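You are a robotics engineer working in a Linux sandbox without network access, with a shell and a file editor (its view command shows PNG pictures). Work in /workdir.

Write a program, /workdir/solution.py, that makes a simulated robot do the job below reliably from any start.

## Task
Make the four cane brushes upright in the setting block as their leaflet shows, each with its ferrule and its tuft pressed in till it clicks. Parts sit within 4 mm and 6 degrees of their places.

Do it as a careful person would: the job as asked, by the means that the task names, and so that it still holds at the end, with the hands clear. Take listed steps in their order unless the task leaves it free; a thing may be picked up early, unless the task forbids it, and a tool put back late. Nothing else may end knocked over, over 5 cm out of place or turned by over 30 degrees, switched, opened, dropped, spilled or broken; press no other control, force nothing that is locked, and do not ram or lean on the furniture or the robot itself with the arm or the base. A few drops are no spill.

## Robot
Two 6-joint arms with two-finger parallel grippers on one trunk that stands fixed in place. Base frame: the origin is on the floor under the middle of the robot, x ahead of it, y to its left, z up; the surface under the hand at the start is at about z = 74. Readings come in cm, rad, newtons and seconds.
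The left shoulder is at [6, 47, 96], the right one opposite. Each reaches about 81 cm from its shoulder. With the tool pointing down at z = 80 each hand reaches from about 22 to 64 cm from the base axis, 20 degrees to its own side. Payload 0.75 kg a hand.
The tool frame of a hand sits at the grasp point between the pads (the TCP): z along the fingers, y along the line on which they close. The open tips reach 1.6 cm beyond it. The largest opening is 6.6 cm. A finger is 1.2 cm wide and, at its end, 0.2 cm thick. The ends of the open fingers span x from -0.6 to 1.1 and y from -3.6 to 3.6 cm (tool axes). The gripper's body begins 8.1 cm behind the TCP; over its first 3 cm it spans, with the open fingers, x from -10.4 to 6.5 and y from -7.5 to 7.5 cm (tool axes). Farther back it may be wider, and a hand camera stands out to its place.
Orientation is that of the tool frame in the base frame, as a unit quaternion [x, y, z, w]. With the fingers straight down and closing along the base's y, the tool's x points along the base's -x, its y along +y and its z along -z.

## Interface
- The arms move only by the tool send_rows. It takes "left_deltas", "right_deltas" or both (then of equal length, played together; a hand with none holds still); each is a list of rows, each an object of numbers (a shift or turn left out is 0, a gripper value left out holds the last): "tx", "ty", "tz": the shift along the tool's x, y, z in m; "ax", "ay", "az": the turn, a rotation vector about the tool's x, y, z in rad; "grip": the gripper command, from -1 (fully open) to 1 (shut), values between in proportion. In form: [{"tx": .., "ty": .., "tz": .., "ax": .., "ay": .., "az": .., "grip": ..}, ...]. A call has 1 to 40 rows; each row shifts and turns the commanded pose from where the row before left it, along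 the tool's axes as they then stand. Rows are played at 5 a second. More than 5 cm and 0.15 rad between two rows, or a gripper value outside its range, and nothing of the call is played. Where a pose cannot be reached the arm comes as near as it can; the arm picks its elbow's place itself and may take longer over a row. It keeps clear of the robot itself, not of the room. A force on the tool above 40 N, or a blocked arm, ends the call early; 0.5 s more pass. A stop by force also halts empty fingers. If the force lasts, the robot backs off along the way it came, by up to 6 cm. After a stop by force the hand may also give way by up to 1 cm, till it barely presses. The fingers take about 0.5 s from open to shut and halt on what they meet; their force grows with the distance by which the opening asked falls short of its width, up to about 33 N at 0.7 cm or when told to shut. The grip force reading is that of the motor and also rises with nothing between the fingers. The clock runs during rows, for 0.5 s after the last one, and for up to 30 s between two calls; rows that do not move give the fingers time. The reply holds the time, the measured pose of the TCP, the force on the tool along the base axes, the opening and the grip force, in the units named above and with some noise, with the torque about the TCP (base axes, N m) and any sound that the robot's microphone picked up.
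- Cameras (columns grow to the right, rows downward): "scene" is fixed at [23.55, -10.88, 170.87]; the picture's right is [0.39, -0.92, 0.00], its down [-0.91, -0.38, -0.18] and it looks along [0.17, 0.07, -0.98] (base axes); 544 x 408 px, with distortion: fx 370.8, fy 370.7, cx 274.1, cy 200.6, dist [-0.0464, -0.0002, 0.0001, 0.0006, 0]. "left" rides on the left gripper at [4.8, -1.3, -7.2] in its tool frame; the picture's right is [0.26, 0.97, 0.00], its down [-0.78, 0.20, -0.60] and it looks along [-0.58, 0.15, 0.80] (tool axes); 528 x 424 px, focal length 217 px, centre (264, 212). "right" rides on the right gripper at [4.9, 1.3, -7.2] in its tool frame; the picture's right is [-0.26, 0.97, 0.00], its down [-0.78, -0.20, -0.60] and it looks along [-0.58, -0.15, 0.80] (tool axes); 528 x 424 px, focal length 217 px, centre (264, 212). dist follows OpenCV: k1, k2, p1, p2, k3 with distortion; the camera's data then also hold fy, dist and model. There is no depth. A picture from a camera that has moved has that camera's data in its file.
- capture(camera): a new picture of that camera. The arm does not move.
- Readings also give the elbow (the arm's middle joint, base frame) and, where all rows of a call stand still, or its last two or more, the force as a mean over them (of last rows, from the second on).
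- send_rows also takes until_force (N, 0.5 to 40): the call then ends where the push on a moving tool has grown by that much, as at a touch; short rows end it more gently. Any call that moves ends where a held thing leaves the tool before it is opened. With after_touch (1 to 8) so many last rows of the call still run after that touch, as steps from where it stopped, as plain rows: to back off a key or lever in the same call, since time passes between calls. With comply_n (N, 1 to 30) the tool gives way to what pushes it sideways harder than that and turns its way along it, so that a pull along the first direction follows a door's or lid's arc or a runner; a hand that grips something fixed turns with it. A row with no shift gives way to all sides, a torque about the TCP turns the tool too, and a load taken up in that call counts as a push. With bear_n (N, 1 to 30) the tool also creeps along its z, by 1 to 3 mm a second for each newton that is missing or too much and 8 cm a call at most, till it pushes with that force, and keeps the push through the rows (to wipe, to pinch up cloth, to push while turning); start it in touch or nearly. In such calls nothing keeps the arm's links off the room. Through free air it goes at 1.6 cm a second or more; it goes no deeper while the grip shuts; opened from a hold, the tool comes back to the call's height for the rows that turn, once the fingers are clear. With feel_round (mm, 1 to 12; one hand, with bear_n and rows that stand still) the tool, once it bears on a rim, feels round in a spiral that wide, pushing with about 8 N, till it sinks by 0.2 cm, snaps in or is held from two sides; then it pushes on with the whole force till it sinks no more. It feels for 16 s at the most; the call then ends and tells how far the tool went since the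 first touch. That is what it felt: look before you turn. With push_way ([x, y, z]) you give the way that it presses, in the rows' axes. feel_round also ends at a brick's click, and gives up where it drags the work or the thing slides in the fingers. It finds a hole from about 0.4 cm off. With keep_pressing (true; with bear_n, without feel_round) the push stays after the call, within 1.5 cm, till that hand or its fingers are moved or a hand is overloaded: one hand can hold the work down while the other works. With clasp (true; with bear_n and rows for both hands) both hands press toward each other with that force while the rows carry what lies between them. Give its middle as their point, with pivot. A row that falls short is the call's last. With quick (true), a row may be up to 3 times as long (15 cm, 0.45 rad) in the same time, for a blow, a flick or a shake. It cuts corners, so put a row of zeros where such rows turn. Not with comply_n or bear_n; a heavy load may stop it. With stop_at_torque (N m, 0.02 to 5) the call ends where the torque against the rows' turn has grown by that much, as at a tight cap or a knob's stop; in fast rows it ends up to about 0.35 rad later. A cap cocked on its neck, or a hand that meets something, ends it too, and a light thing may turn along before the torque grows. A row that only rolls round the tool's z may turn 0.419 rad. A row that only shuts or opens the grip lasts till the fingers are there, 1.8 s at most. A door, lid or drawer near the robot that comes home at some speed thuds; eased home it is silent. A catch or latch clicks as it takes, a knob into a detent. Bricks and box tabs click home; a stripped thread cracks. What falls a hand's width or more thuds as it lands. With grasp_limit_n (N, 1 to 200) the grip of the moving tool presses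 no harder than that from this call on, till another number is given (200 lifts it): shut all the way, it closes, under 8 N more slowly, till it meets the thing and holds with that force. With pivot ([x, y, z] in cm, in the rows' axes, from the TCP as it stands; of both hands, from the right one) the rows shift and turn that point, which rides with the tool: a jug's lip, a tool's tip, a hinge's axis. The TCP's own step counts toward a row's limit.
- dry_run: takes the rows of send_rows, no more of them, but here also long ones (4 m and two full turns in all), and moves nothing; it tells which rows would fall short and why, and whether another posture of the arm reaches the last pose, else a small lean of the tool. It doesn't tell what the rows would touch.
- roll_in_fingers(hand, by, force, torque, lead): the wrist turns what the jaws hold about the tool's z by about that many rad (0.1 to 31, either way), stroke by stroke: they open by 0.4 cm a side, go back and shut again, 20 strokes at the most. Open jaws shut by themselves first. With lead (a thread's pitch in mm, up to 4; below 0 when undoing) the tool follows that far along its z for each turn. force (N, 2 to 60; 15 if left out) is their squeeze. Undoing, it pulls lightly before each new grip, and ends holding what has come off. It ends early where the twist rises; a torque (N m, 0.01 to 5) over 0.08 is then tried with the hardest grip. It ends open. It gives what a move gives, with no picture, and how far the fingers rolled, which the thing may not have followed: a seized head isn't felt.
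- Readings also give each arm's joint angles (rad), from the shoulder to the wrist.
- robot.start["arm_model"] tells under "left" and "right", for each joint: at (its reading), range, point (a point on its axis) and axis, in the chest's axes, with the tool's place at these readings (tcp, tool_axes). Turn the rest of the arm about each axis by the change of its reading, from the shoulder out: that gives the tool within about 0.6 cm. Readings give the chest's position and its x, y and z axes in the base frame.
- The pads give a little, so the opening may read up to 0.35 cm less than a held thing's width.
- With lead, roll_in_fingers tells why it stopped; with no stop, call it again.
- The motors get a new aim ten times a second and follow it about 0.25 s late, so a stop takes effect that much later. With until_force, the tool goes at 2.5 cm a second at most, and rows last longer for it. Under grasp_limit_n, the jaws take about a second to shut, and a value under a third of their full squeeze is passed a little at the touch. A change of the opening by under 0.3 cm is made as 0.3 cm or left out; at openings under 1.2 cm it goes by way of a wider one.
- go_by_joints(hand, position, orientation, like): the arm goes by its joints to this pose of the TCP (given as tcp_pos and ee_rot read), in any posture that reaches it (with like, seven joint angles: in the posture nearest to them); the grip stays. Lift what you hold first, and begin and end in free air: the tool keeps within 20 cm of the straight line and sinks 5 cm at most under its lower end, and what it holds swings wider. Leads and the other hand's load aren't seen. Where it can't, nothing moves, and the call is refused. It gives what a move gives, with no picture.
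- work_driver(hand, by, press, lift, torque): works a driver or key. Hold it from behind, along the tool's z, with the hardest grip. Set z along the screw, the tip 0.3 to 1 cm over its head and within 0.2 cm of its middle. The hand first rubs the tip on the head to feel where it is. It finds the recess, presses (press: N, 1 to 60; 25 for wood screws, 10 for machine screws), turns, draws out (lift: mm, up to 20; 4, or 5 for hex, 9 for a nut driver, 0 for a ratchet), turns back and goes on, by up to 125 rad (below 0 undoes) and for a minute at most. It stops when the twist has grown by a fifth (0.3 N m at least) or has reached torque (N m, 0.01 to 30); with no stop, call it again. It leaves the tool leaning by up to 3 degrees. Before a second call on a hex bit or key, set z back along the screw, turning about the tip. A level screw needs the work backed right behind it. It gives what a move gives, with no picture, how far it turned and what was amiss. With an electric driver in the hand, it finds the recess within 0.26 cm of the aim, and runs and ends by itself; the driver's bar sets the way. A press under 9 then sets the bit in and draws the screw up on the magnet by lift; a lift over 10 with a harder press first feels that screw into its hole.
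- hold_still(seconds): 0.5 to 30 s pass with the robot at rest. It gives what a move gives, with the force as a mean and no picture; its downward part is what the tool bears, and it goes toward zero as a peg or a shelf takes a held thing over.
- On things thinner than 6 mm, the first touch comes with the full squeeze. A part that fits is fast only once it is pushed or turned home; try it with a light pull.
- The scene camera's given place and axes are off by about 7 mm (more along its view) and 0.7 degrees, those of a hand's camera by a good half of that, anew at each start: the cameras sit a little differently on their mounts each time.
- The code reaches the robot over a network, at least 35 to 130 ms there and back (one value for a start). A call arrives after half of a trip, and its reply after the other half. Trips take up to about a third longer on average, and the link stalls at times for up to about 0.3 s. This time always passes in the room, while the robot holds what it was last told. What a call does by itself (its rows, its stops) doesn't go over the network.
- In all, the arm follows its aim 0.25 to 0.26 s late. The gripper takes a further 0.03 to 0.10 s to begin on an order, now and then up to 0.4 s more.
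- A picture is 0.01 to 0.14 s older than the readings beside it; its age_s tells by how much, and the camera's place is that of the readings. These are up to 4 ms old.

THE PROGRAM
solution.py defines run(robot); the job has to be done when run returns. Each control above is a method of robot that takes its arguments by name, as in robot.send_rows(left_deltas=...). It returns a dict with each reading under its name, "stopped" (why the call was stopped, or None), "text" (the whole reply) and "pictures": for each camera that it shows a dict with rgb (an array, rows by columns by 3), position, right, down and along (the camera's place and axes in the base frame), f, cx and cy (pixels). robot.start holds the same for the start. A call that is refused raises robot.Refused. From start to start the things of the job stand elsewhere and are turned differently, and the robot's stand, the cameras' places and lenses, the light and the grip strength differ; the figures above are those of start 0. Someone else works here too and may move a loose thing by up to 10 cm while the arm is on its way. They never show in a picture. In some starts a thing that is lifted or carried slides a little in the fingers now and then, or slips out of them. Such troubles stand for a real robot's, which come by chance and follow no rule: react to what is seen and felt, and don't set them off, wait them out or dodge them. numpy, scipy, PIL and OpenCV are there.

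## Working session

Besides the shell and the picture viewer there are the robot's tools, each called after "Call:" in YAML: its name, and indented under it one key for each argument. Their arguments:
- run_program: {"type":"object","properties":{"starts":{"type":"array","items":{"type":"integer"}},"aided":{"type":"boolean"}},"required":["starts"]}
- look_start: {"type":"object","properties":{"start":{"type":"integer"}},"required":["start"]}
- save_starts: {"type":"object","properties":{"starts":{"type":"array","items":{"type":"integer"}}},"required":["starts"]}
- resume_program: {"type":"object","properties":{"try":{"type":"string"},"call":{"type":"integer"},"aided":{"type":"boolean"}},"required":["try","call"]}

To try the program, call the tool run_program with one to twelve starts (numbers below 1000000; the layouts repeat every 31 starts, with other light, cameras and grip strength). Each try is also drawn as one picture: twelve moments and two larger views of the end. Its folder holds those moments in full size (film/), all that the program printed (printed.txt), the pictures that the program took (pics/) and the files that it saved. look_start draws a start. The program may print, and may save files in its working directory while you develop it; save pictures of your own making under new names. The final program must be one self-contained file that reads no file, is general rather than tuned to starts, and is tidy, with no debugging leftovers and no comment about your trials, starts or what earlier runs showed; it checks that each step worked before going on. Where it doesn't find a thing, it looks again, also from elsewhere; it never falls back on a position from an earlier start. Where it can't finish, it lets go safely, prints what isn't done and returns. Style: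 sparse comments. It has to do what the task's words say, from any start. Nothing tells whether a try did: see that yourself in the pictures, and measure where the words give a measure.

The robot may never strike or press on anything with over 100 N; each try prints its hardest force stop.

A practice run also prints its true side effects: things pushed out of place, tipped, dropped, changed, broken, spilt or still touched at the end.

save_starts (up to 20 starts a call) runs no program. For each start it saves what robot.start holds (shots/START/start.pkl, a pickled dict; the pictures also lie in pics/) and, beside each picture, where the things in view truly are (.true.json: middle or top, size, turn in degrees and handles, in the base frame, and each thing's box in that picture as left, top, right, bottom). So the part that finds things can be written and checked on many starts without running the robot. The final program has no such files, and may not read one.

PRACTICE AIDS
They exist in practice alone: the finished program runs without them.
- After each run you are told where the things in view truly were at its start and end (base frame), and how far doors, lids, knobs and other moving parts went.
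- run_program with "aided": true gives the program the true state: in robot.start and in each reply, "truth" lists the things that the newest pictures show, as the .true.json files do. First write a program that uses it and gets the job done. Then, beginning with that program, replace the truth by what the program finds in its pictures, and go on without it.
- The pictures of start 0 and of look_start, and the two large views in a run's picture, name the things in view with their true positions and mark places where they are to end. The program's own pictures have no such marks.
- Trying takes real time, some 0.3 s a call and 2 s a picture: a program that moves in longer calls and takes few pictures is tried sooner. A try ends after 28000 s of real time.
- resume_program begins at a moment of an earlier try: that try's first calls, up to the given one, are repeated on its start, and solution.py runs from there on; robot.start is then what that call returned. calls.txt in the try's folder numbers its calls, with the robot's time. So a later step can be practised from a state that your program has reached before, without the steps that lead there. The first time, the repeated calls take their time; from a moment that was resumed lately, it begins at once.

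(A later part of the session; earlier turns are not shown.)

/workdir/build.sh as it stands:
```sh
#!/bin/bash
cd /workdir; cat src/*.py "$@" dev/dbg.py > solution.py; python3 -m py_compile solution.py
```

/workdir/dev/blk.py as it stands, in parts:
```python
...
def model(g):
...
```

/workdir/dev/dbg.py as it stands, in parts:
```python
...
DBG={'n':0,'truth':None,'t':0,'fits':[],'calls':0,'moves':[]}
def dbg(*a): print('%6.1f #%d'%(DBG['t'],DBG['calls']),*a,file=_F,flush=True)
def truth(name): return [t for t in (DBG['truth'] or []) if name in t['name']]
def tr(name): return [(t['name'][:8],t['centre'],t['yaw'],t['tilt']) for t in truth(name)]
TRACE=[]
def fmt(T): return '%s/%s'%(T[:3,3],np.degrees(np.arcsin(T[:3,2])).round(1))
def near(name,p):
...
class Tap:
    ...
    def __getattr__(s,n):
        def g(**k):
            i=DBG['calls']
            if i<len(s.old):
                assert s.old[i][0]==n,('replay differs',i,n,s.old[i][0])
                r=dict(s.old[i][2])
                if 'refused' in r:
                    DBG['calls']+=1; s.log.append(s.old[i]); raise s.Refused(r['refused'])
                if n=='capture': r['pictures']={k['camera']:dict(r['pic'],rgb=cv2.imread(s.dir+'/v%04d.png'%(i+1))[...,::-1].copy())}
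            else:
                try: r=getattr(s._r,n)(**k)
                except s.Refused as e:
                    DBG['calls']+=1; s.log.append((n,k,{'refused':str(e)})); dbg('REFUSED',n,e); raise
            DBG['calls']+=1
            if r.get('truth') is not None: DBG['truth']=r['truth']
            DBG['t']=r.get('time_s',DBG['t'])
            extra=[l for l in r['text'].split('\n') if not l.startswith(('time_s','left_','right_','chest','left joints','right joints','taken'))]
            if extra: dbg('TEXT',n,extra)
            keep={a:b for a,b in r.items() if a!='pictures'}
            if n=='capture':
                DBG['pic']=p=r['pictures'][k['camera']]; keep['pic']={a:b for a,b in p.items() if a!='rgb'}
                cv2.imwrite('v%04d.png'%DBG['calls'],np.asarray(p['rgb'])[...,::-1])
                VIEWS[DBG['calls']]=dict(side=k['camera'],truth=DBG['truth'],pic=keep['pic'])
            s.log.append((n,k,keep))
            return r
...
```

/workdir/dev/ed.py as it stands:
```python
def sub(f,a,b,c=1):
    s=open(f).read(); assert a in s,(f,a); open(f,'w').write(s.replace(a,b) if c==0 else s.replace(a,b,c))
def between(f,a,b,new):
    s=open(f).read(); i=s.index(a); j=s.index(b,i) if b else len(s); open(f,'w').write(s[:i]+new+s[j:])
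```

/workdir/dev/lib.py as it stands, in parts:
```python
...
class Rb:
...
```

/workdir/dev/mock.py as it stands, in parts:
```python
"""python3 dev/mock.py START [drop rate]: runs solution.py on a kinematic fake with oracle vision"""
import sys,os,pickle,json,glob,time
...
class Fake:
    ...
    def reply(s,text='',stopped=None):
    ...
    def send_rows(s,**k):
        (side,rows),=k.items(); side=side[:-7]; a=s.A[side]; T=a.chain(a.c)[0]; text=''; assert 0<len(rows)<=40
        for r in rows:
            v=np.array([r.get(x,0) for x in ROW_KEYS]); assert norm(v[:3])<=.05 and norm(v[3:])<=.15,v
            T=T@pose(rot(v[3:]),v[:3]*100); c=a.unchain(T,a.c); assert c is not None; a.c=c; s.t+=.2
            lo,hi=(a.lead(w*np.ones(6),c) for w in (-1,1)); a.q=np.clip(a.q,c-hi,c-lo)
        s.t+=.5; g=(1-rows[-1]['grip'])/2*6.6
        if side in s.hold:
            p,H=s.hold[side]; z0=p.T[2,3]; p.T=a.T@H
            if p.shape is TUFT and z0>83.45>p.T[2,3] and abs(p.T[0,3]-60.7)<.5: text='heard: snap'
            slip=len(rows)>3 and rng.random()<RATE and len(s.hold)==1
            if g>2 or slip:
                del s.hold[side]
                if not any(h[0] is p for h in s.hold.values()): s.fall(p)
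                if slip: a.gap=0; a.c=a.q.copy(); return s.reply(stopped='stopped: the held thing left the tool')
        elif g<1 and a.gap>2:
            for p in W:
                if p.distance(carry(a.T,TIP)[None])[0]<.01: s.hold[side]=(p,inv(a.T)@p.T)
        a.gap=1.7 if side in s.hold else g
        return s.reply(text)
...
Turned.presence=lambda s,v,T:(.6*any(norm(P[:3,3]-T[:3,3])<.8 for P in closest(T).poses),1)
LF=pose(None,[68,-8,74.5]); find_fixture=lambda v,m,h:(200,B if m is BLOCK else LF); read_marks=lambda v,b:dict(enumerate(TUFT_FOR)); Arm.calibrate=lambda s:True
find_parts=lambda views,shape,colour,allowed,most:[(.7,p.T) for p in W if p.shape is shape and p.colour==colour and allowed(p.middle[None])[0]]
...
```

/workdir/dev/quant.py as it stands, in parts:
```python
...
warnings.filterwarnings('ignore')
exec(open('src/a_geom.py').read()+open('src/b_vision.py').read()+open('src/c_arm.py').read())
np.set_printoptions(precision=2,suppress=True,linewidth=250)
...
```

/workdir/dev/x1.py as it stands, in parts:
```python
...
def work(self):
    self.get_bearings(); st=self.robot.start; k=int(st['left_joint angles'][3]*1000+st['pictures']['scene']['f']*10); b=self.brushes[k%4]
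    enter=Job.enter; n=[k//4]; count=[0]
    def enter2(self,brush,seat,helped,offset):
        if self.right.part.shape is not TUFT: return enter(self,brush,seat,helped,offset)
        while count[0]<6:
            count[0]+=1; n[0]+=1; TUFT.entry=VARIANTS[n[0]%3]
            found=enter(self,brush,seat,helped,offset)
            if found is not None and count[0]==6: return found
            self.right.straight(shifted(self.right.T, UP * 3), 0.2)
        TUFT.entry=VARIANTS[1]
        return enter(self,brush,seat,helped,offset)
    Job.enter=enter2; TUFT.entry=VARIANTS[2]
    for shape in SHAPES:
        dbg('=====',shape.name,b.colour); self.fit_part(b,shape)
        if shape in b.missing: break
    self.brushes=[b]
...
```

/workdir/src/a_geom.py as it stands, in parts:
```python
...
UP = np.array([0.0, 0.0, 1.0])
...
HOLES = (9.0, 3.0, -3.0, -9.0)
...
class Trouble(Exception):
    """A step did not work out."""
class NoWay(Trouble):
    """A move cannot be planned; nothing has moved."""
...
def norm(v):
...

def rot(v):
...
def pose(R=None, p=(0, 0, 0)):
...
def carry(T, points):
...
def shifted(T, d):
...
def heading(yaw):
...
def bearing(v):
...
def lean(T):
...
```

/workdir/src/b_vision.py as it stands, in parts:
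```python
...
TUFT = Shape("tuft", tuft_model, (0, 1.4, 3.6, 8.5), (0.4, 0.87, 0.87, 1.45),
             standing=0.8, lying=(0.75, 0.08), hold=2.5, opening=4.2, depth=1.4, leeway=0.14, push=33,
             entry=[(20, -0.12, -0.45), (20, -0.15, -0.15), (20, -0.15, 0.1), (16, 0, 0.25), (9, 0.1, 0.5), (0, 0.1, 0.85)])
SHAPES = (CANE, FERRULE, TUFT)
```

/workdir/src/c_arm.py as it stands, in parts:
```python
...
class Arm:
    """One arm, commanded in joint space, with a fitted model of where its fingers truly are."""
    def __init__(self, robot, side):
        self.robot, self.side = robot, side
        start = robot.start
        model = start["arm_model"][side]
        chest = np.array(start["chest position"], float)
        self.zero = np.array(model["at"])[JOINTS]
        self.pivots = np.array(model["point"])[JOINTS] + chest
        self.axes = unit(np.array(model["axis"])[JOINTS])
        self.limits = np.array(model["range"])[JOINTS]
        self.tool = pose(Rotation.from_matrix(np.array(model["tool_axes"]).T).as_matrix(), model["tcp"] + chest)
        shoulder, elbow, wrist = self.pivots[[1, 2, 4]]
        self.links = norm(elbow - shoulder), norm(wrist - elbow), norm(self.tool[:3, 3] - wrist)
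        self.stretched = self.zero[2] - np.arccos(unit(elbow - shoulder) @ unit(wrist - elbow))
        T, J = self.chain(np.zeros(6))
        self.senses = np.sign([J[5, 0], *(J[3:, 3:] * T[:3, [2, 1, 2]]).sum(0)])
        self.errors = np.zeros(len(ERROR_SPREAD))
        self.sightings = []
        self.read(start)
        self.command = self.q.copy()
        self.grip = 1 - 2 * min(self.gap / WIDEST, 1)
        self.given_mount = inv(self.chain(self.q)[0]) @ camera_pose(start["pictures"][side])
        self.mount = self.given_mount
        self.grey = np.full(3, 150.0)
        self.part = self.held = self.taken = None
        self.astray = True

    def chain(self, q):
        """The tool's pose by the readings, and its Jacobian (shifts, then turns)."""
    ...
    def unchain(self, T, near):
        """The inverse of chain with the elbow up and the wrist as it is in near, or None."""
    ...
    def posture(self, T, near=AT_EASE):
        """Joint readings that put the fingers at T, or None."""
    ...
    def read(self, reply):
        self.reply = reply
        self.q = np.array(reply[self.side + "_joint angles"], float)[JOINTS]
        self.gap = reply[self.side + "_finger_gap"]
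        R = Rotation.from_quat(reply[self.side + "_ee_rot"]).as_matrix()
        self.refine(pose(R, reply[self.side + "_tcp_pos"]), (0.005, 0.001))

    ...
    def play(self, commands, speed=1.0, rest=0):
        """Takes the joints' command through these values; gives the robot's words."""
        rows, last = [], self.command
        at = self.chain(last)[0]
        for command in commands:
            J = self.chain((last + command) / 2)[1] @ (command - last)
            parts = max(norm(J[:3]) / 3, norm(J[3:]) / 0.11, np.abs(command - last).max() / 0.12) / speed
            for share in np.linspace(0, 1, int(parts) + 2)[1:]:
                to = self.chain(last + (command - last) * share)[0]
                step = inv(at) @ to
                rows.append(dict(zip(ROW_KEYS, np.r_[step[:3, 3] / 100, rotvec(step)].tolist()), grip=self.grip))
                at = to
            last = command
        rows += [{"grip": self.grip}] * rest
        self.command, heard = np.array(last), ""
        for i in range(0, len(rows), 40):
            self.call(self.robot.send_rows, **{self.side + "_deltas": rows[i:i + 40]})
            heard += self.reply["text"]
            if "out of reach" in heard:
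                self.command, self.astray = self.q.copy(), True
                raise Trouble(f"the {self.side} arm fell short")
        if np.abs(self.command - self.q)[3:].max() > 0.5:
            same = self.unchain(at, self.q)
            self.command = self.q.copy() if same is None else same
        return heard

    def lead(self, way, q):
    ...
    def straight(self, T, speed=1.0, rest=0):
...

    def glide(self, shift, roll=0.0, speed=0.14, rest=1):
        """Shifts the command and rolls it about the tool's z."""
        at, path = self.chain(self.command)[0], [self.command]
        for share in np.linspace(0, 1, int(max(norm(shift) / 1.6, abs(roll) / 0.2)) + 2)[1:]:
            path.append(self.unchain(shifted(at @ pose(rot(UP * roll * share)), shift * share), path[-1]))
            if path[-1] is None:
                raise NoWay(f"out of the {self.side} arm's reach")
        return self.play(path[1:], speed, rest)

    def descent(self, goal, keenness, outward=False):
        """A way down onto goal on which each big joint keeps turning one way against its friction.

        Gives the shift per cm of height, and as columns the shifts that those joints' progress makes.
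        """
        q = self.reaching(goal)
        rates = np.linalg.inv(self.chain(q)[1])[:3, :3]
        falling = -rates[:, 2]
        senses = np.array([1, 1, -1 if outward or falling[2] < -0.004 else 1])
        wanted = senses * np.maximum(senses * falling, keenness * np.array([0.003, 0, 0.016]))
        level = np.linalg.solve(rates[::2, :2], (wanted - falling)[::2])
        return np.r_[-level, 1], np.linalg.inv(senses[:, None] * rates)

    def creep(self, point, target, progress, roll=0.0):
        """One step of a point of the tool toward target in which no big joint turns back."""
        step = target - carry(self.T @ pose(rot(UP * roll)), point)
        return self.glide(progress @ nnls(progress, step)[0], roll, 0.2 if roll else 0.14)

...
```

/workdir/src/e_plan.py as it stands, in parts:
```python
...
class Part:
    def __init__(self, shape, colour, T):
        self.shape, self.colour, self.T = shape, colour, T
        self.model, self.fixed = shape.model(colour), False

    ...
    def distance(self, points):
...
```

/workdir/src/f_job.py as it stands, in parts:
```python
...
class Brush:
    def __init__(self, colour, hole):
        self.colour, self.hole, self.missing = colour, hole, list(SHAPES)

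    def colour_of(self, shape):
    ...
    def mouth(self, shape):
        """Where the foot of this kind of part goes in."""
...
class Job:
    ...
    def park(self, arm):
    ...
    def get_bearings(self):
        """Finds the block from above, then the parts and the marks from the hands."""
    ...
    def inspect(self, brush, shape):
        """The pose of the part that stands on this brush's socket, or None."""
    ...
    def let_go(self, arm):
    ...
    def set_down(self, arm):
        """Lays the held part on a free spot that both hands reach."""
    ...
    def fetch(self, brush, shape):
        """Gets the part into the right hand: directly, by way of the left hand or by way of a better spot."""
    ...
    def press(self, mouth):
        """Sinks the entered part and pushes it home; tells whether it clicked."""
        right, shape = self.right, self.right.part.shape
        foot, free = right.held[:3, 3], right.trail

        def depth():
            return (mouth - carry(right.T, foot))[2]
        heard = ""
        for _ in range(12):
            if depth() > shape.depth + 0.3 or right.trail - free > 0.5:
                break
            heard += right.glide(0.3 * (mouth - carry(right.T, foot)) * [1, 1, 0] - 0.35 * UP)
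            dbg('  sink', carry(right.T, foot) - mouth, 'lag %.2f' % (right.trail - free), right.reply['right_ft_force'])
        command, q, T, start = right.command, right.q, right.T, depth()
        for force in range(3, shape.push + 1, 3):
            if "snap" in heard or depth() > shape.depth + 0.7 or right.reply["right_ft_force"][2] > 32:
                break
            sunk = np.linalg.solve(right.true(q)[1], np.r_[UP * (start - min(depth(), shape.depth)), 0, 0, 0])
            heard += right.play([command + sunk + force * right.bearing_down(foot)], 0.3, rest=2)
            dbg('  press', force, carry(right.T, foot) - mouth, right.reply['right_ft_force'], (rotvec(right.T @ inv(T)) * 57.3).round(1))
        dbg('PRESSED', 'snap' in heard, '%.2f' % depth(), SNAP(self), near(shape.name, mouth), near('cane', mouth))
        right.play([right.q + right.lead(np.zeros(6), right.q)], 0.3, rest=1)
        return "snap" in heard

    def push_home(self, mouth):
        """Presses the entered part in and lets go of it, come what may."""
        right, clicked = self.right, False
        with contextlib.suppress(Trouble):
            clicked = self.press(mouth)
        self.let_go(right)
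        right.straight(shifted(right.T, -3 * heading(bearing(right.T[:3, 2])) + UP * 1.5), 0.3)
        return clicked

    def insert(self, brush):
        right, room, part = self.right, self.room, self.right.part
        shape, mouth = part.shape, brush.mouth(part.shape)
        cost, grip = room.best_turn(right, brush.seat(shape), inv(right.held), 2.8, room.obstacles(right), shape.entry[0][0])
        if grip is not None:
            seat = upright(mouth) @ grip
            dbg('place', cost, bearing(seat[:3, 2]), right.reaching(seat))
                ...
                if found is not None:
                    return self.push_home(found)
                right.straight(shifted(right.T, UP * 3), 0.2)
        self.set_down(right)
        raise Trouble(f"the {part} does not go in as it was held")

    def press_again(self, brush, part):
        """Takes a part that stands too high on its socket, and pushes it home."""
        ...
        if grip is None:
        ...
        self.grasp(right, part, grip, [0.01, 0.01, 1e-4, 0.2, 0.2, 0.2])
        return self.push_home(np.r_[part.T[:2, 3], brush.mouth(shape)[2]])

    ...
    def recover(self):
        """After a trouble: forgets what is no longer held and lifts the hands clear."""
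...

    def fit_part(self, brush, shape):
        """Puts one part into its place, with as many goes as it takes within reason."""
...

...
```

```bash
cd /workdir; python3 - <<'E'
exec(open('dev/ed.py').read())
c,f='src/c_arm.py','src/f_job.py'
sub(c,"        self.astray = True\n\n    def chain","        self.astray, self.clicked = True, False\n\n    def chain")
sub(c,"        self.reply = reply\n","        self.reply = reply\n        self.clicked |= \"snap\" in reply.get(\"text\", \"\")\n")
sub(c,"        self.sightings = []\n","        self.sightings = []\n        self.astray, self.clicked = True, False\n")
sub(c,"        self.part = self.held = self.taken = None\n        self.astray, self.clicked = True, False\n","        self.part = self.held = self.taken = None\n")
sub(c,'''"""Takes the joints' command through these values; gives the robot's words."""''','''"""Takes the joints' command through these values."""''')
sub(c,"""        self.command, heard = np.array(last), ""
""","""        self.command = np.array(last)
""")
sub(c,"""            heard += self.reply["text"]
            if "out of reach" in heard:""","""            if "out of reach" in self.reply["text"]:""")
sub(c,"        return heard\n","")
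sub(c,"        return self.play(path[1:], speed, rest)","        self.play(path[1:], speed, rest)")
sub(c,"        return self.glide(progress","        self.glide(progress")
sub(f,'"""Sinks the entered part and pushes it home; tells whether it clicked."""','"""Sinks the entered part and pushes it till it clicks or is home."""')
sub(f,'        heard = ""\n','')
sub(f,'heard += right.','right.',0)
sub(f,'if "snap" in heard or depth()','if right.clicked or depth()')
sub(f,"dbg('PRESSED', 'snap' in heard,","dbg('PRESSED', right.clicked,")
sub(f,'        return "snap" in heard\n','')
between(f,"    def push_home","    def insert(",'''    def push_home(self, mouth):
        """Presses the entered part in and lets go of it, come what may."""
        right, part = self.right, self.right.part
        right.clicked = False
        with contextlib.suppress(Trouble):
            self.press(mouth)
        part.clicked |= right.clicked
        self.let_go(right)
        right.straight(shifted(right.T, -3 * heading(bearing(right.T[:3, 2])) + UP * 1.5), 0.3)

''')
sub(f,"                    return self.push_home(found)\n","                    self.push_home(found)\n                    return\n")
sub(f,"        return self.push_home(np.r_","        self.push_home(np.r_")
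sub('src/e_plan.py',"self.model, self.fixed = shape.model(colour), False","self.model, self.fixed, self.clicked = shape.model(colour), False, False")
between(f,"    def fit_part",None,'''    def empty_hands(self):
        for arm in self.arms[::-1]:
            if arm.part:
                with contextlib.suppress(Trouble):
                    self.set_down(arm)

    def seat_fully(self, brush, part):
        """Tells whether the part is on its socket; if it is, presses it till it is home."""
        seat = brush.seat(part.shape)
        for _ in range(4):
            T = self.inspect(brush, part.shape)
            if T is None:
                return False
            part.T = T
            if T[2, 3] < seat[2, 3] + 0.3 and (part.clicked or part.shape is not TUFT):
                part.T, part.fixed = seat, True
                return True
            self.press_again(brush, part)
        raise Trouble(f"the {part} is not home yet")

    def fit_part(self, brush, shape):
        """Puts one part into its place, with as many goes as it takes within reason."""
        part = None
        for attempt in range(9):
            try:
                if self.right.part or not part:
                    self.fetch(brush, shape)
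                    part = self.right.part
                    self.insert(brush)
                if self.seat_fully(brush, part):
                    brush.parts.append(part)
                    return
                print(f"The {part} is not on the {brush.colour} brush.")
                part = None
            except Trouble as trouble:
                print(f"Trouble with the {brush.colour} brush: {trouble}.")
                dbg('TROUBLE', trouble)
                self.recover()
                if attempt % 3 == 2:
                    self.empty_hands()
                if part and part.distance(brush.mouth(shape)[None])[0] > 2:
                    part = None
        self.stand_clear()

    def stand_clear(self):
        self.recover()
        self.empty_hands()
        for arm in self.arms[::-1]:
            with contextlib.suppress(Trouble):
                self.park(arm)

    def nearness(self, brush, shape):
        """Tufts stand close together, so the nearest has to be taken first."""
        tufts = [p for p in self.room.parts if shape is p.shape is TUFT and p.colour == brush.colour_of(TUFT)]
        return min((norm(p.middle - self.right.pivots[0]) for p in tufts), default=0)

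    def work(self):
        self.get_bearings()
        for step, shape in enumerate(SHAPES):
            for brush in sorted(self.brushes, key=lambda b: self.nearness(b, shape)):
                if len(brush.parts) == step:
                    dbg('=====', shape.name, brush.colour)
                    self.fit_part(brush, shape)
        for brush in self.brushes:
            if len(brush.parts) == len(SHAPES) and self.inspect(brush, TUFT) is None:
                brush.parts.pop().fixed = False
                self.fit_part(brush, TUFT)


def run(robot):
    job = Job(robot)
    try:
        job.work()
    except Trouble as trouble:
        print(f"The work is broken off: {trouble}.")
    if job.room.block is not None:
        job.stand_clear()
    undone = [f"the {shape.name} of the {brush.colour} brush" for brush in job.brushes for shape in SHAPES[len(brush.parts):]]
    if undone or not job.brushes:
        print(f"Not done: {', '.join(undone) or 'any of the brushes'}.")
    else:
        print("All four brushes are made.")
''')
sub(f,"self.colour, self.hole, self.missing = colour, hole, list(SHAPES)","self.colour, self.hole, self.parts = colour, hole, []")
sub('dev/x1.py',"if shape in b.missing: break","if not b.parts or b.parts[-1].shape is not shape: break")
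m='dev/mock.py'
sub(m,"p,H=s.hold[side]; z0=p.T[2,3]; p.T=a.T@H\n","""p,H=s.hold[side]; z0=p.T[2,3]; p.T=a.T@H
            for y in HOLES:
                seat=Brush('red',carry(B,[0,y,0])).seat(p.shape); d=seat[:3,3]-p.T[:3,3]
                if norm(d[:2])<.6 and d[2]>-p.shape.depth+.5:
                    q=a.posture(shifted(a.T,np.r_[d[:2],max(d[2],0)]),a.q); a.q=q if q is not None else a.q; p.T=a.T@H
""")
E
./build.sh; (for s in 0 21; do (python3 dev/mock.py $s > /tmp/m$s.txt 2>&1 &) ; done; sleep 150; tail -n 12 /tmp/m0.txt /tmp/m21.txt)
```

```text
==> /tmp/m0.txt <==
Trouble with the black brush: no clear way for the right hand.
Trouble with the white brush: no clear way for the right hand.
Trouble with the white brush: no clear way for the right hand.
Trouble with the white brush: no clear way for the right hand.
Trouble with the white brush: no clear way for the right hand.
Trouble with the white brush: no clear way for the right hand.
Trouble with the white brush: no clear way for the right hand.
Trouble with the white brush: no clear way for the right hand.
Trouble with the white brush: no clear way for the right hand.
Trouble with the white brush: no clear way for the right hand.
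Not done: the cane of the red brush, the ferrule of the red brush, the tuft of the red brush, the cane of the blue brush, the ferrule of the blue brush, the tuft of the blue brush, the cane of the black brush, the ferrule of the black brush, the tuft of the black brush, the cane of the white brush, the ferrule of the white brush, the tuft of the white brush.
robot 295 s, cpu 18 s

==> /tmp/m21.txt <==
solution.py:890: RuntimeWarning: invalid value encountered in scalar divide
  return 2 * np.arcsin(min(np.sin(np.radians(tilt) / 2) / np.hypot(*held[:2, 2]), 0.6))
The red cane is not on the red brush.
Trouble with the red brush: the red cane had to be moved first.
Trouble with the red brush: the left hand does not get to its place.
Trouble with the red brush: the left hand does not get to its place.
Trouble with the red brush: the left hand does not get to its place.
CRASH AssertionError()
robot 520 s, cpu 12 s
```

```bash
cd /workdir; grep -v "block\|found\|socket\|beside" runs/off0/dbg.txt | cut -c1-190 | head -75 | tail -62
```

```text
   9.9 #12 TEXT capture ['']
  14.2 #13 TEXT send_rows ['']
  14.9 #14 TEXT send_rows ['']
  14.9 #15 TEXT capture ['']
  21.8 #16 TEXT send_rows ['']
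  22.5 #17 TEXT send_rows ['']
  22.5 #18 TEXT capture ['']
  25.8 #19 TEXT send_rows ['']
  26.5 #20 TEXT send_rows ['']
  26.5 #21 TEXT capture ['']
  28.6 #22 TEXT send_rows ['']
  29.3 #23 TEXT send_rows ['']
  30.4 #24 TEXT send_rows ['']
  34.7 #25 TEXT send_rows ['']
  35.4 #26 TEXT send_rows ['']
  35.4 #27 TEXT capture ['']
  37.9 #28 TEXT send_rows ['']
  38.6 #29 TEXT send_rows ['']
  38.6 #30 TEXT capture ['']
  41.1 #31 TEXT send_rows ['']
  41.8 #32 TEXT send_rows ['']
  41.8 #33 TEXT capture ['']
  41.8 #33 marks {0: 'red', 1: 'blue', 2: 'black', 3: 'white'}
  41.8 #33 ===== cane red
  46.7 #34 TEXT send_rows ['']
  47.4 #35 TEXT send_rows ['']
  47.4 #36 TEXT capture ['']
  52.5 #37 TEXT send_rows ['']
  53.2 #38 TEXT send_rows ['']
  53.2 #39 TEXT capture ['']
  53.2 #39   examined red cane [0.8] [54.33 18.08 75.5 ]/[-35. -55.   0.] [54.33 18.08 75.5 ]/[-35. -55.   0.] None
  53.2 #39 take left red cane 1.2 (90, -35, array([ 0.61,  0.91,  1.11, -0.  ,  1.03, -1.57]))
  54.3 #40 TEXT send_rows ['']
  60.0 #41 TEXT send_rows ['']
  60.7 #42 TEXT send_rows ['']
  60.7 #43 TEXT capture ['']
  60.7 #43   part red cane sup 0.70 n 50 [0.6 1. ] [0. 0. 0. 0. 0. 0.] [54.33 18.08 75.5 ]/[-35. -55.   0.] None
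  61.6 #44 TEXT send_rows ['']
  63.3 #45 TEXT send_rows ['']
  64.6 #46 TEXT send_rows ['']
  64.6 #47 TEXT capture ['']
  64.6 #47   part red cane sup 0.70 n 50 [0.6 1. ] [0. 0. 0. 0. 0. 0.] [54.33 18.08 75.5 ]/[-35. -55.   0.] None
  64.6 #47   cone 2.2 miss [-0.02  0.03 -0.04] rot [ 0.5  0.  -0. ] [  8. -13.   5.  11. -10.  -4.] [0.13 0.01 1.  ]
  65.9 #48 TEXT send_rows ['']
  65.9 #48   cone 1.2 miss [-0.02  0.04 -0.04] rot [0.6 0.1 0. ] [  8. -14.   5.  10. -10.  -4.] 
  67.0 #49 TEXT send_rows ['']
  67.0 #50 TEXT capture ['']
  67.0 #50   part red cane sup 0.70 n 50 [0.6 1. ] [0. 0. 0. 0. 0. 0.] [54.33 18.08 75.5 ]/[-35. -55.   0.] None
  67.0 #50   cone 0.5 miss [-0.02  0.04 -0.04] rot [0.6 0.2 0.1] [  8. -14.   5.  10. -11.  -4.] 
  68.1 #51 TEXT send_rows ['']
  68.1 #51   cone 0 miss [-0.02  0.04 -0.04] rot [0.7 0.3 0.1] [  9. -14.   5.  10. -11.  -4.] 
  69.2 #52 TEXT send_rows ['']
  69.2 #52 gap 1.7 3.679489353712141
  71.9 #53 TEXT send_rows ['']
  71.9 #54 TEXT capture ['']
  71.9 #54   held red cane 0 [0.7 0.7 0.7] [0.6 1. ] [4.1  0.05 1.02] [54.24 18.25 79.63]/[-34.9 -55.1  -0.2] None
  72.8 #55 TEXT send_rows ['']
  80.5 #56 TEXT send_rows ['']
  81.6 #57 TEXT send_rows ['']
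  82.3 #58 TEXT send_rows ['']
  82.3 #59 TEXT capture ['']
  82.3 #59   held red cane 0 [0.7 0.7 0.7] [0.6 1. ] [4.1  0.05 1.02] [43.87  2.24 83.27]/[ 0.3 -0.6 89.4] None
```

```bash
cd /workdir; sed -i "s/if not l.startswith(('time_s'/if l and not l.startswith(('time_s'/" dev/dbg.py; grep -v "block\|found\|socket\|beside\|TEXT\| part \| held " runs/off0/dbg.txt | cut -c1-150 | sed -n '11,58p'
```

```text
  69.2 #52 gap 1.7 3.679489353712141
  82.3 #59 handover 0.6493662158879527 50
  92.3 #67   cone 2.2 miss [-0.01 -0.02  0.  ] rot [-0.8  0.2 -0.7] [  9.  -4.  -1.  17.  -8. -18.] [ 0.05 -0.06  1.  ]
  93.6 #68   cone 1.2 miss [-0.02 -0.03  0.01] rot [-0.8  0.3 -0.7] [  9.  -4.  -1.  17.  -8. -19.] 
  94.7 #70   cone 0.5 miss [-0.02 -0.02  0.01] rot [-0.9  0.4 -0.7] [  9.  -4.  -1.  18.  -9. -20.] 
  95.8 #71   cone 0 miss [-0.02 -0.02  0.01] rot [-0.9  0.5 -0.7] [ 10.  -4.  -2.  18.  -9. -22.] 
  96.9 #72 gap 1.7 7.06167125952719
  99.7 #75 place 1.7086964185406872 55.8778669433879 [ 0.65  1.04  0.8   0.5   0.52 -0.64]
 114.7 #88   cone 2.2 miss [-0.22 -0.13  0.02] rot [-0.9  0.2 -0.6] [ 11.   1. -14.  22. -13. -17.] [ 0.19 -0.07  1.  ]
 116.0 #89   cone 1.2 miss [-0.09 -0.16 -0.02] rot [-0.9  0.4 -0.9] [ 11.   2. -16.  28. -13. -28.] 
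 117.1 #92   cone 0.5 miss [-0.06 -0.06  0.01] rot [-0.9  0.4 -0.9] [ 11.   3. -17.  29. -12. -28.] 
 118.2 #93   cone 0 miss [-0.01 -0.03  0.01] rot [-0.9  0.5 -1. ] [ 11.   3. -18.  29. -12. -29.] 
 121.8 #98 ENTRY cane 0 [0. 0. 0.] 1,-5,2/0 0,-6,3/1 0,0,5/2 0,0,6/3 D 0.83 0  None None
 122.7 #99   sink [ 0.   -0.01 -1.17] lag 0.01 [0, 0, 0]
 123.6 #100   sink [ 0.   -0.01 -1.52] lag 0.01 [0, 0, 0]
 124.5 #101   sink [ 0.   -0.01 -1.93] lag -0.06 [0, 0, 0]
 125.4 #102   sink [ 0.   -0.01 -2.19] lag 0.02 [0, 0, 0]
 126.3 #103   sink [ 0.   -0.01 -2.19] lag 0.36 [0, 0, 0]
 127.2 #104   sink [ 0.   -0.01 -2.19] lag 0.71 [0, 0, 0]
 128.5 #105   press 3 [-0.56 -0.42 -3.94] [0, 0, 0] [-0.6  0.7  0.2]
 128.5 #106 PRESSED False 3.94  None None
 146.3 #118 INSPECT cane 0.00 sup 0.70 [0. 0. 0.] 0.0 None
 152.9 #124   examined red cane [0.7] [60.07 -0.17 72.28]/[ 2.2  2.8 86.4] [54.28  3.98 75.3 ]/[-40. -50.   0.] None
 152.9 #124 take left red cane inf False
 152.9 #124 take right red cane 5.3 (70, 66, array([0.76, 1.  , 0.99, 0.19, 0.82, 2.94]))
 166.5 #132   cone 2.2 miss [-0.5  -0.39  0.01] rot [-1.7  0.8 -1.2] [ 12.   6. -10.  25. -34. -31.] [0.14 0.02 1.  ]
 167.8 #133   cone 1.2 miss [-0.43 -0.46  0.01] rot [-1.9  0.9 -1.3] [ 12.   8. -13.  27. -35. -34.] 
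 168.9 #135   cone 0.5 miss [-0.46 -0.45  0.01] rot [-2.1  1.  -1.3] [ 12.   9. -15.  27. -36. -34.] 
 170.0 #136   cone 0 miss [-0.47 -0.48  0.01] rot [-2.3  1.1 -1.3] [ 12.   9. -16.  28. -37. -35.] 
 170.9 #137   cone 0 miss [-0.47 -0.48  0.  ] rot [-2.3  1.  -1.4] [ 12.   9. -16.  29. -35. -36.] 
 177.0 #141   cone 2.2 miss [-0.64 -0.53  0.01] rot [-2.4  1.1 -1.3] [ 11.   6.  -7.  33. -49. -40.] [0.14 0.02 1.  ]
 178.3 #142   cone 1.2 miss [-0.58 -0.61  0.01] rot [-2.6  1.2 -1.5] [ 11.   8. -11.  35. -49. -43.] 
 179.4 #144   cone 0.5 miss [-0.61 -0.6   0.02] rot [-2.7  1.3 -1.4] [ 11.   9. -13.  35. -50. -42.] 
 180.5 #145   cone 0 miss [-0.63 -0.64  0.02] rot [-2.9  1.4 -1.5] [ 11.  11. -15.  36. -51. -44.] 
 181.4 #146   cone 0 miss [-0.64 -0.64  0.01] rot [-3.   1.4 -1.6] [ 11.  10. -16.  37. -49. -45.] 
 187.5 #150   cone 2.2 miss [-0.79 -0.67  0.01] rot [-3.   1.5 -1.5] [ 10.   6.  -4.  40. -64. -48.] [0.14 0.02 1.  ]
 188.8 #151   cone 1.2 miss [-0.73 -0.76  0.02] rot [-3.2  1.6 -1.6] [ 10.   9.  -9.  42. -63. -51.] 
 189.9 #153   cone 0.5 miss [-0.77 -0.76  0.02] rot [-3.4  1.7 -1.6] [ 11.  10. -12.  43. -63. -51.] 
 191.0 #154   cone 0 miss [-0.8  -0.8   0.02] rot [-3.6  1.8 -1.6] [ 11.  12. -14.  44. -64. -52.] 
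 191.9 #155   cone 0 miss [-0.8  -0.8   0.01] rot [-3.7  1.7 -1.7] [ 10.  12. -15.  45. -62. -53.] 
 198.0 #159   cone 2.2 miss [-0.93 -0.81  0.01] rot [-3.7  1.8 -1.7] [  9.   6.  -1.  48. -78. -57.] [0.14 0.02 1.  ]
 199.3 #160   cone 1.2 miss [-0.88 -0.91  0.03] rot [-3.9  1.9 -1.8] [ 10.   9.  -7.  50. -77. -60.] 
 200.4 #162   cone 0.5 miss [-0.93 -0.92  0.03] rot [-4.1  2.  -1.8] [ 10.  11. -11.  50. -77. -59.] 
 201.5 #163   cone 0 miss [-0.96 -0.95  0.03] rot [-4.2  2.1 -1.8] [ 10.  13. -14.  51. -78. -60.] 
 202.4 #164   cone 0 miss [-0.97 -0.95  0.02] rot [-4.3  2.1 -1.9] [ 10.  13. -14.  52. -76. -61.] 
 208.5 #168   cone 2.2 miss [-1.08 -0.95  0.01] rot [-4.3  2.1 -1.8] [  9.   5.   3.  55. -93. -65.] [0.14 0.02 1.  ]
 209.8 #169   cone 1.2 miss [-1.04 -1.06  0.03] rot [-4.5  2.2 -2. ] [  9.   9.  -5.  57. -91. -68.] 
 210.9 #171   cone 0.5 miss [-1.09 -1.07  0.03] rot [-4.7  2.3 -1.9] [  9.  12.  -9.  58. -91. -68.] 
```

```bash
cd /workdir; python3 - <<'E'
exec(open('dev/lib.py').read())
np.set_printoptions(precision=3)
for s in (0,21,5):
  a=Arm(Rb(s),'right')
  for q in ([0.65,1.04,0.8,0.5,0.52,-0.64],[0.3,.8,1.3,0.1,-0.5,0.2]):
    q=np.array(q); T=a.chain(q)[0]; p=a.unchain(T,q); print((p-q)*1000,(a.chain(p)[0]-T)[:3,3])
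E
```

```text
[-0.041 -0.161  0.005 -0.541  0.256  0.788] [ 0.002 -0.006  0.006]
[ 0.006 -0.114  0.006 -0.254  0.121  0.265] [-0.001  0.003  0.006]
[ 0.028 -0.153  0.791  0.065 -0.561  0.108] [-0.005 -0.006 -0.016]
[ 0.037  0.279  0.023 -0.371 -0.296  0.382] [-0.001  0.005 -0.015]
[-0.05  -0.221  1.362  0.605 -0.857 -0.591] [-0.007 -0.013 -0.03 ]
[ 0.072  0.462  0.041 -0.188 -0.492  0.273] [-0.002  0.006 -0.025]
```

```bash
cd /workdir; python3 - <<'E'
exec(open('dev/ed.py').read())
c,m='src/c_arm.py','dev/mock.py'
between(c,"    def glide","    def descent",'''    def glide(self, shift, roll=0.0, speed=0.14, rest=1):
        """Shifts the command and rolls it about the tool's z."""
        at, path = self.chain(self.command)[0], [self.command]
        for share in np.linspace(0, 1, int(max(norm(shift) / 1.6, abs(roll) / 0.2)) + 2):
            path.append(self.unchain(shifted(at @ pose(rot(UP * roll * share)), shift * share), path[-1]))
            if path[-1] is None:
                raise NoWay(f"out of the {self.side} arm's reach")
        self.play(np.array(path[2:]) - path[1] + path[0], speed, rest)

''')
sub(m,"T=a.chain(a.c)[0]; text=''","T=a.chain(a.c)[0]; text=''")
sub(m,"assert c is not None; a.c=c;","assert c is not None; c=2*c-a.unchain(a.chain(c)[0],c); c+=a.unchain(T,c)-a.unchain(a.chain(c)[0],c); a.c=c;")
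sub(m,"norm(d[:2])<.6 and","norm(d[:2])<1.3 and abs(d[2])<6 and lean(p.T)<12 and")
sub('src/e_plan.py',"np.hypot(*held[:2, 2]), 0.6))","max(np.hypot(*held[:2, 2]), 0.01), 0.6))")
E
./build.sh; for s in 0 21; do python3 dev/mock.py $s > /tmp/m$s.txt 2>&1 & done; wait; tail -n 8 /tmp/m0.txt /tmp/m21.txt | cut -c1-200
```

```text
==> /tmp/m0.txt <==
All four brushes are made.
robot 1281 s, cpu 56 s

==> /tmp/m21.txt <==
Trouble with the black brush: no pine tuft is to be found.
Trouble with the black brush: no pine tuft is to be found.
Trouble with the black brush: no pine tuft is to be found.
Trouble with the black brush: no pine tuft is to be found.
Trouble with the black brush: no pine tuft is to be found.
Trouble with the black brush: no pine tuft is to be found.
Not done: the tuft of the black brush.
robot 2241 s, cpu 78 s
```

```bash
cd /workdir; python3 - <<'E'
exec(open('dev/ed.py').read())
sub('dev/dbg.py',"def dbg(*a): print(","def dbg(*a):\n    if a[0]=='TROUBLE':\n        DBG['tr']=DBG.get('tr',0)+1\n        if DBG['tr']>globals().get('MAXTR',99): raise RuntimeError('too many troubles: %s'%a[1])\n    print(")
sub('dev/mock.py',"LF=pose(None,[68,-8,74.5])","LF=pose(None,[68,0 if S==21 else -8,74.5])")
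E
echo "MAXTR=4" >> dev/x1.py; ./build.sh; for s in 3 7; do (python3 dev/mock.py $s 0.01 > /tmp/m$s.txt 2>&1 &) ; done; sleep 2; ./build.sh dev/x1.py
```

```text
(no output)
```

Call:
run_program:
  starts: [2,11,21,23]
  aided: true

```text
start 2: the program ran to its end; ended at 755 s after 478 calls; force stops 0; side effects: none; picture: runs/031_start2/film.png
truly, at the start (base frame, cm): red-bound cane middle [49.4, 13.4, 75.5], turned 161.0 degrees; copper ferrule middle [53.9, 2.9, 74.9], turned -54.0 degrees; blue-bound cane middle [40.8, 16.4, 75.5], turned 161.0 degrees; copper ferrule middle [43.5, -10.4, 74.9], turned -127.0 degrees; black-bound cane middle [53.8, 11.8, 75.5], turned 161.0 degrees; copper ferrule middle [46.2, 2.2, 74.9], turned -74.0 degrees; white-bound cane middle [45.1, 14.9, 75.5], turned 161.0 degrees; copper ferrule middle [48.7, -13.0, 74.9], turned -121.0 degrees; flax tuft middle [54.8, -31.7, 79.0], turned -113.0 degrees; iris leaf tuft middle [45.3, -27.6, 79.0], turned -113.0 degrees; pine needle tuft middle [59.6, -33.8, 79.0], turned -113.0 degrees; coconut fibre tuft middle [50.1, -29.6, 79.0], turned -113.0 degrees; cane rest middle [47.1, 14.2, 74.6], turned -110.0 degrees; tuft holder middle [52.4, -30.7, 75.1], turned -113.0 degrees; black thumb nut middle [45.2, -46.1, 74.8], turned -90.0 degrees
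truly, at the end (base frame, cm): red-bound cane middle [49.3, 13.4, 75.6], turned 162.0 degrees; copper ferrule middle [53.9, 2.9, 74.9], turned -54.0 degrees; blue-bound cane middle [40.6, 16.5, 75.6], turned 162.0 degrees; copper ferrule middle [60.6, -11.0, 83.9], turned -157.0 degrees; black-bound cane middle [60.7, -11.0, 79.7], turned -99.0 degrees; copper ferrule middle [46.2, 2.2, 74.9], turned -74.0 degrees; white-bound cane middle [44.9, 14.9, 75.6], turned 162.0 degrees; copper ferrule middle [48.7, -13.0, 74.9], turned -121.0 degrees; flax tuft middle [54.5, -31.7, 79.0], turned -114.0 degrees; iris leaf tuft middle [45.0, -27.5, 79.0], turned -114.0 degrees; pine needle tuft middle [60.7, -11.0, 87.7], turned -152.0 degrees; coconut fibre tuft middle [49.7, -29.6, 79.0], turned -114.0 degrees; black thumb nut middle [45.2, -46.1, 74.8], turned -90.0 degrees; tuft holder middle [52.1, -30.6, 75.1], turned -114.0 degrees; black thumb nut middle [50.8, -46.1, 74.8], turned -90.0 degrees; black thumb nut middle [45.2, -51.5, 74.8], turned -90.0 degrees
All four brushes are made.

start 11: the program ran to its end; ended at 640 s after 411 calls; force stops 0; side effects: none; picture: runs/031_start11/film.png
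truly, at the start (base frame, cm): red-bound cane middle [49.4, 16.3, 75.5], turned -173.0 degrees; copper ferrule middle [44.6, 2.3, 74.9], turned -51.0 degrees; blue-bound cane middle [40.2, 15.2, 75.5], turned -173.0 degrees; copper ferrule middle [51.4, 2.3, 74.9], turned -77.0 degrees; black-bound cane middle [53.9, 16.8, 75.5], turned -173.0 degrees; copper ferrule middle [54.0, -1.8, 74.9], turned -98.0 degrees; white-bound cane middle [44.8, 15.8, 75.5], turned -173.0 degrees; copper ferrule middle [50.9, -7.1, 74.9], turned -112.0 degrees; flax tuft middle [47.0, -22.6, 79.0], turned -78.0 degrees; iris leaf tuft middle [36.8, -24.8, 79.0], turned -78.0 degrees; pine needle tuft middle [52.0, -21.6, 79.0], turned -78.0 degrees; coconut fibre tuft middle [41.9, -23.7, 79.0], turned -78.0 degrees; cane rest middle [46.9, 16.0, 74.6], turned -84.0 degrees; tuft holder middle [44.4, -23.2, 75.1], turned -78.0 degrees; black thumb nut middle [45.2, -46.1, 74.8], turned -90.0 degrees
truly, at the end (base frame, cm): red-bound cane middle [49.2, 16.3, 75.6], turned -172.0 degrees; copper ferrule middle [44.6, 2.3, 74.9], turned -51.0 degrees; blue-bound cane middle [40.1, 15.2, 75.6], turned -172.0 degrees; copper ferrule middle [60.7, -11.0, 83.9], turned -67.0 degrees; black-bound cane middle [60.7, -11.0, 79.7], turned -123.0 degrees; copper ferrule middle [54.0, -1.8, 74.9], turned -98.0 degrees; white-bound cane middle [44.6, 15.8, 75.6], turned -172.0 degrees; copper ferrule middle [50.9, -7.1, 74.9], turned -112.0 degrees; flax tuft middle [46.9, -22.6, 79.0], turned -78.0 degrees; iris leaf tuft middle [36.8, -24.8, 79.0], turned -77.0 degrees; pine needle tuft middle [60.7, -11.0, 87.7], turned -133.0 degrees; coconut fibre tuft middle [41.8, -23.7, 79.0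], turned -78.0 degrees; tuft holder middle [44.4, -23.1, 75.1], turned -78.0 degrees; black thumb nut middle [45.2, -46.1, 74.8], turned -90.0 degrees; black thumb nut middle [50.8, -46.1, 74.8], turned -90.0 degrees; cane rest middle [46.7, 16.0, 74.6], turned -83.0 degrees
All four brushes are made.

start 21: the program ran to its end; ended at 923 s after 599 calls; force stops 0; side effects: none; picture: runs/031_start21/film.png
truly, at the start (base frame, cm): red-bound cane middle [48.4, 13.4, 75.5], turned -154.0 degrees; copper ferrule middle [42.9, -8.1, 74.9], turned -98.0 degrees; blue-bound cane middle [40.0, 9.5, 75.5], turned -154.0 degrees; copper ferrule middle [53.0, -11.8, 74.9], turned -86.0 degrees; black-bound cane middle [52.5, 15.3, 75.5], turned -154.0 degrees; copper ferrule middle [50.4, -20.7, 74.9], turned -68.0 degrees; white-bound cane middle [44.2, 11.4, 75.5], turned -154.0 degrees; copper ferrule middle [44.6, -12.2, 74.9], turned -93.0 degrees; flax tuft middle [66.3, -27.8, 79.0], turned -77.0 degrees; iris leaf tuft middle [56.2, -30.2, 79.0], turned -77.0 degrees; pine needle tuft middle [71.3, -26.6, 79.0], turned -77.0 degrees; coconut fibre tuft middle [61.2, -29.0, 79.0], turned -77.0 degrees; brass bearing block middle [44.9, -68.0, 75.1], turned -99.0 degrees; brass bearing block middle [50.7, -68.0, 75.1], turned -87.0 degrees; brass bearing block middle [44.9, -57.0, 75.1], turned -91.0 degrees; cane rest middle [46.1, 12.3, 74.6], turned -65.0 degrees
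truly, at the end (base frame, cm): red-bound cane middle [48.3, 13.4, 75.5], turned -154.0 degrees; copper ferrule middle [60.7, -5.0, 83.9], turned -82.0 degrees; blue-bound cane middle [60.7, -5.0, 79.7], turned -86.0 degrees; copper ferrule middle [53.0, -11.8, 74.9], turned -86.0 degrees; black-bound cane middle [52.5, 15.3, 75.5], turned -154.0 degrees; copper ferrule middle [50.4, -20.7, 74.9], turned -68.0 degrees; white-bound cane middle [44.2, 11.4, 75.5], turned -154.0 degrees; copper ferrule middle [44.6, -12.2, 74.9], turned -93.0 degrees; flax tuft middle [66.2, -27.8, 79.0], turned -77.0 degrees; iris leaf tuft middle [52.1, -5.1, 75.1], turned -85.0 degrees; pine needle tuft middle [71.2, -26.6, 79.0], turned -77.0 degrees; coconut fibre tuft middle [61.1, -29.0, 79.0], turned -77.0 degrees; cane rest middle [46.1, 12.3, 74.6], turned -65.0 degrees; tuft holder middle [63.6, -28.4, 75.1], turned -77.0 degrees; cane brush leaflet middle [81.3, 0.9, 87.3], turned -93.0 degrees; black thumb nut middle [50.8, -46.1, 74.8], turned -90.0 degrees
The iris tuft is not on the blue brush.
Trouble with the blue brush: no hand gets at the iris tuft.
Trouble with the blue brush: no hand gets at the iris tuft.
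Trouble with the blue brush: no hand gets at the iris tuft.
Trouble with the blue brush: no hand gets at the iris tuft.
Trouble with the blue brush: no hand gets at the iris tuft.
CRASH RuntimeError('too many troubles: no hand gets at the iris tuft')

start 23: the program ran to its end; ended at 583 s after 369 calls; force stops 0; side effects: none; picture: runs/031_start23/film.png
truly, at the start (base frame, cm): red-bound cane middle [56.4, 17.9, 75.5], turned 162.0 degrees; copper ferrule middle [44.2, -12.5, 74.9], turned -113.0 degrees; blue-bound cane middle [47.7, 20.9, 75.5], turned 162.0 degrees; copper ferrule middle [54.3, -13.4, 74.9], turned -94.0 degrees; black-bound cane middle [60.8, 16.4, 75.5], turned 162.0 degrees; copper ferrule middle [50.2, -5.2, 74.9], turned -84.0 degrees; white-bound cane middle [52.1, 19.4, 75.5], turned 162.0 degrees; copper ferrule middle [49.5, -12.9, 74.9], turned -122.0 degrees; flax tuft middle [51.3, -32.6, 79.0], turned -104.0 degrees; iris leaf tuft middle [41.2, -30.0, 79.0], turned -104.0 degrees; pine needle tuft middle [56.3, -33.9, 79.0], turned -104.0 degrees; coconut fibre tuft middle [46.2, -31.3, 79.0], turned -104.0 degrees; cane rest middle [54.0, 18.7, 74.6], turned -109.0 degrees; tuft holder middle [48.7, -32.0, 75.1], turned -104.0 degrees
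truly, at the end (base frame, cm): red-bound cane middle [60.7, 1.0, 79.7], turned -170.0 degrees; copper ferrule middle [44.2, -12.5, 74.9], turned -113.0 degrees; blue-bound cane middle [47.6, 20.9, 75.6], turned 162.0 degrees; copper ferrule middle [60.7, 1.1, 83.9], turned -83.0 degrees; black-bound cane middle [60.7, 16.5, 75.6], turned 162.0 degrees; copper ferrule middle [50.2, -5.2, 74.9], turned -84.0 degrees; white-bound cane middle [52.0, 19.4, 75.6], turned 162.0 degrees; copper ferrule middle [49.5, -12.9, 74.9], turned -122.0 degrees; flax tuft middle [60.7, 1.0, 87.7], turned -173.0 degrees; iris leaf tuft middle [41.0, -30.0, 79.0], turned -104.0 degrees; pine needle tuft middle [56.1, -33.9, 79.0], turned -104.0 degrees; coconut fibre tuft middle [46.0, -31.3, 79.0], turned -104.0 degrees; tuft holder middle [48.5, -31.9, 75.1], turned -104.0 degrees; black thumb nut middle [45.2, -46.1, 74.8], turned -90.0 degrees; black thumb nut middle [50.8, -46.1, 74.8], turned -90.0 degrees; black thumb nut middle [45.2, -51.5, 74.8], turned -90.0 degrees
All four brushes are made.
```

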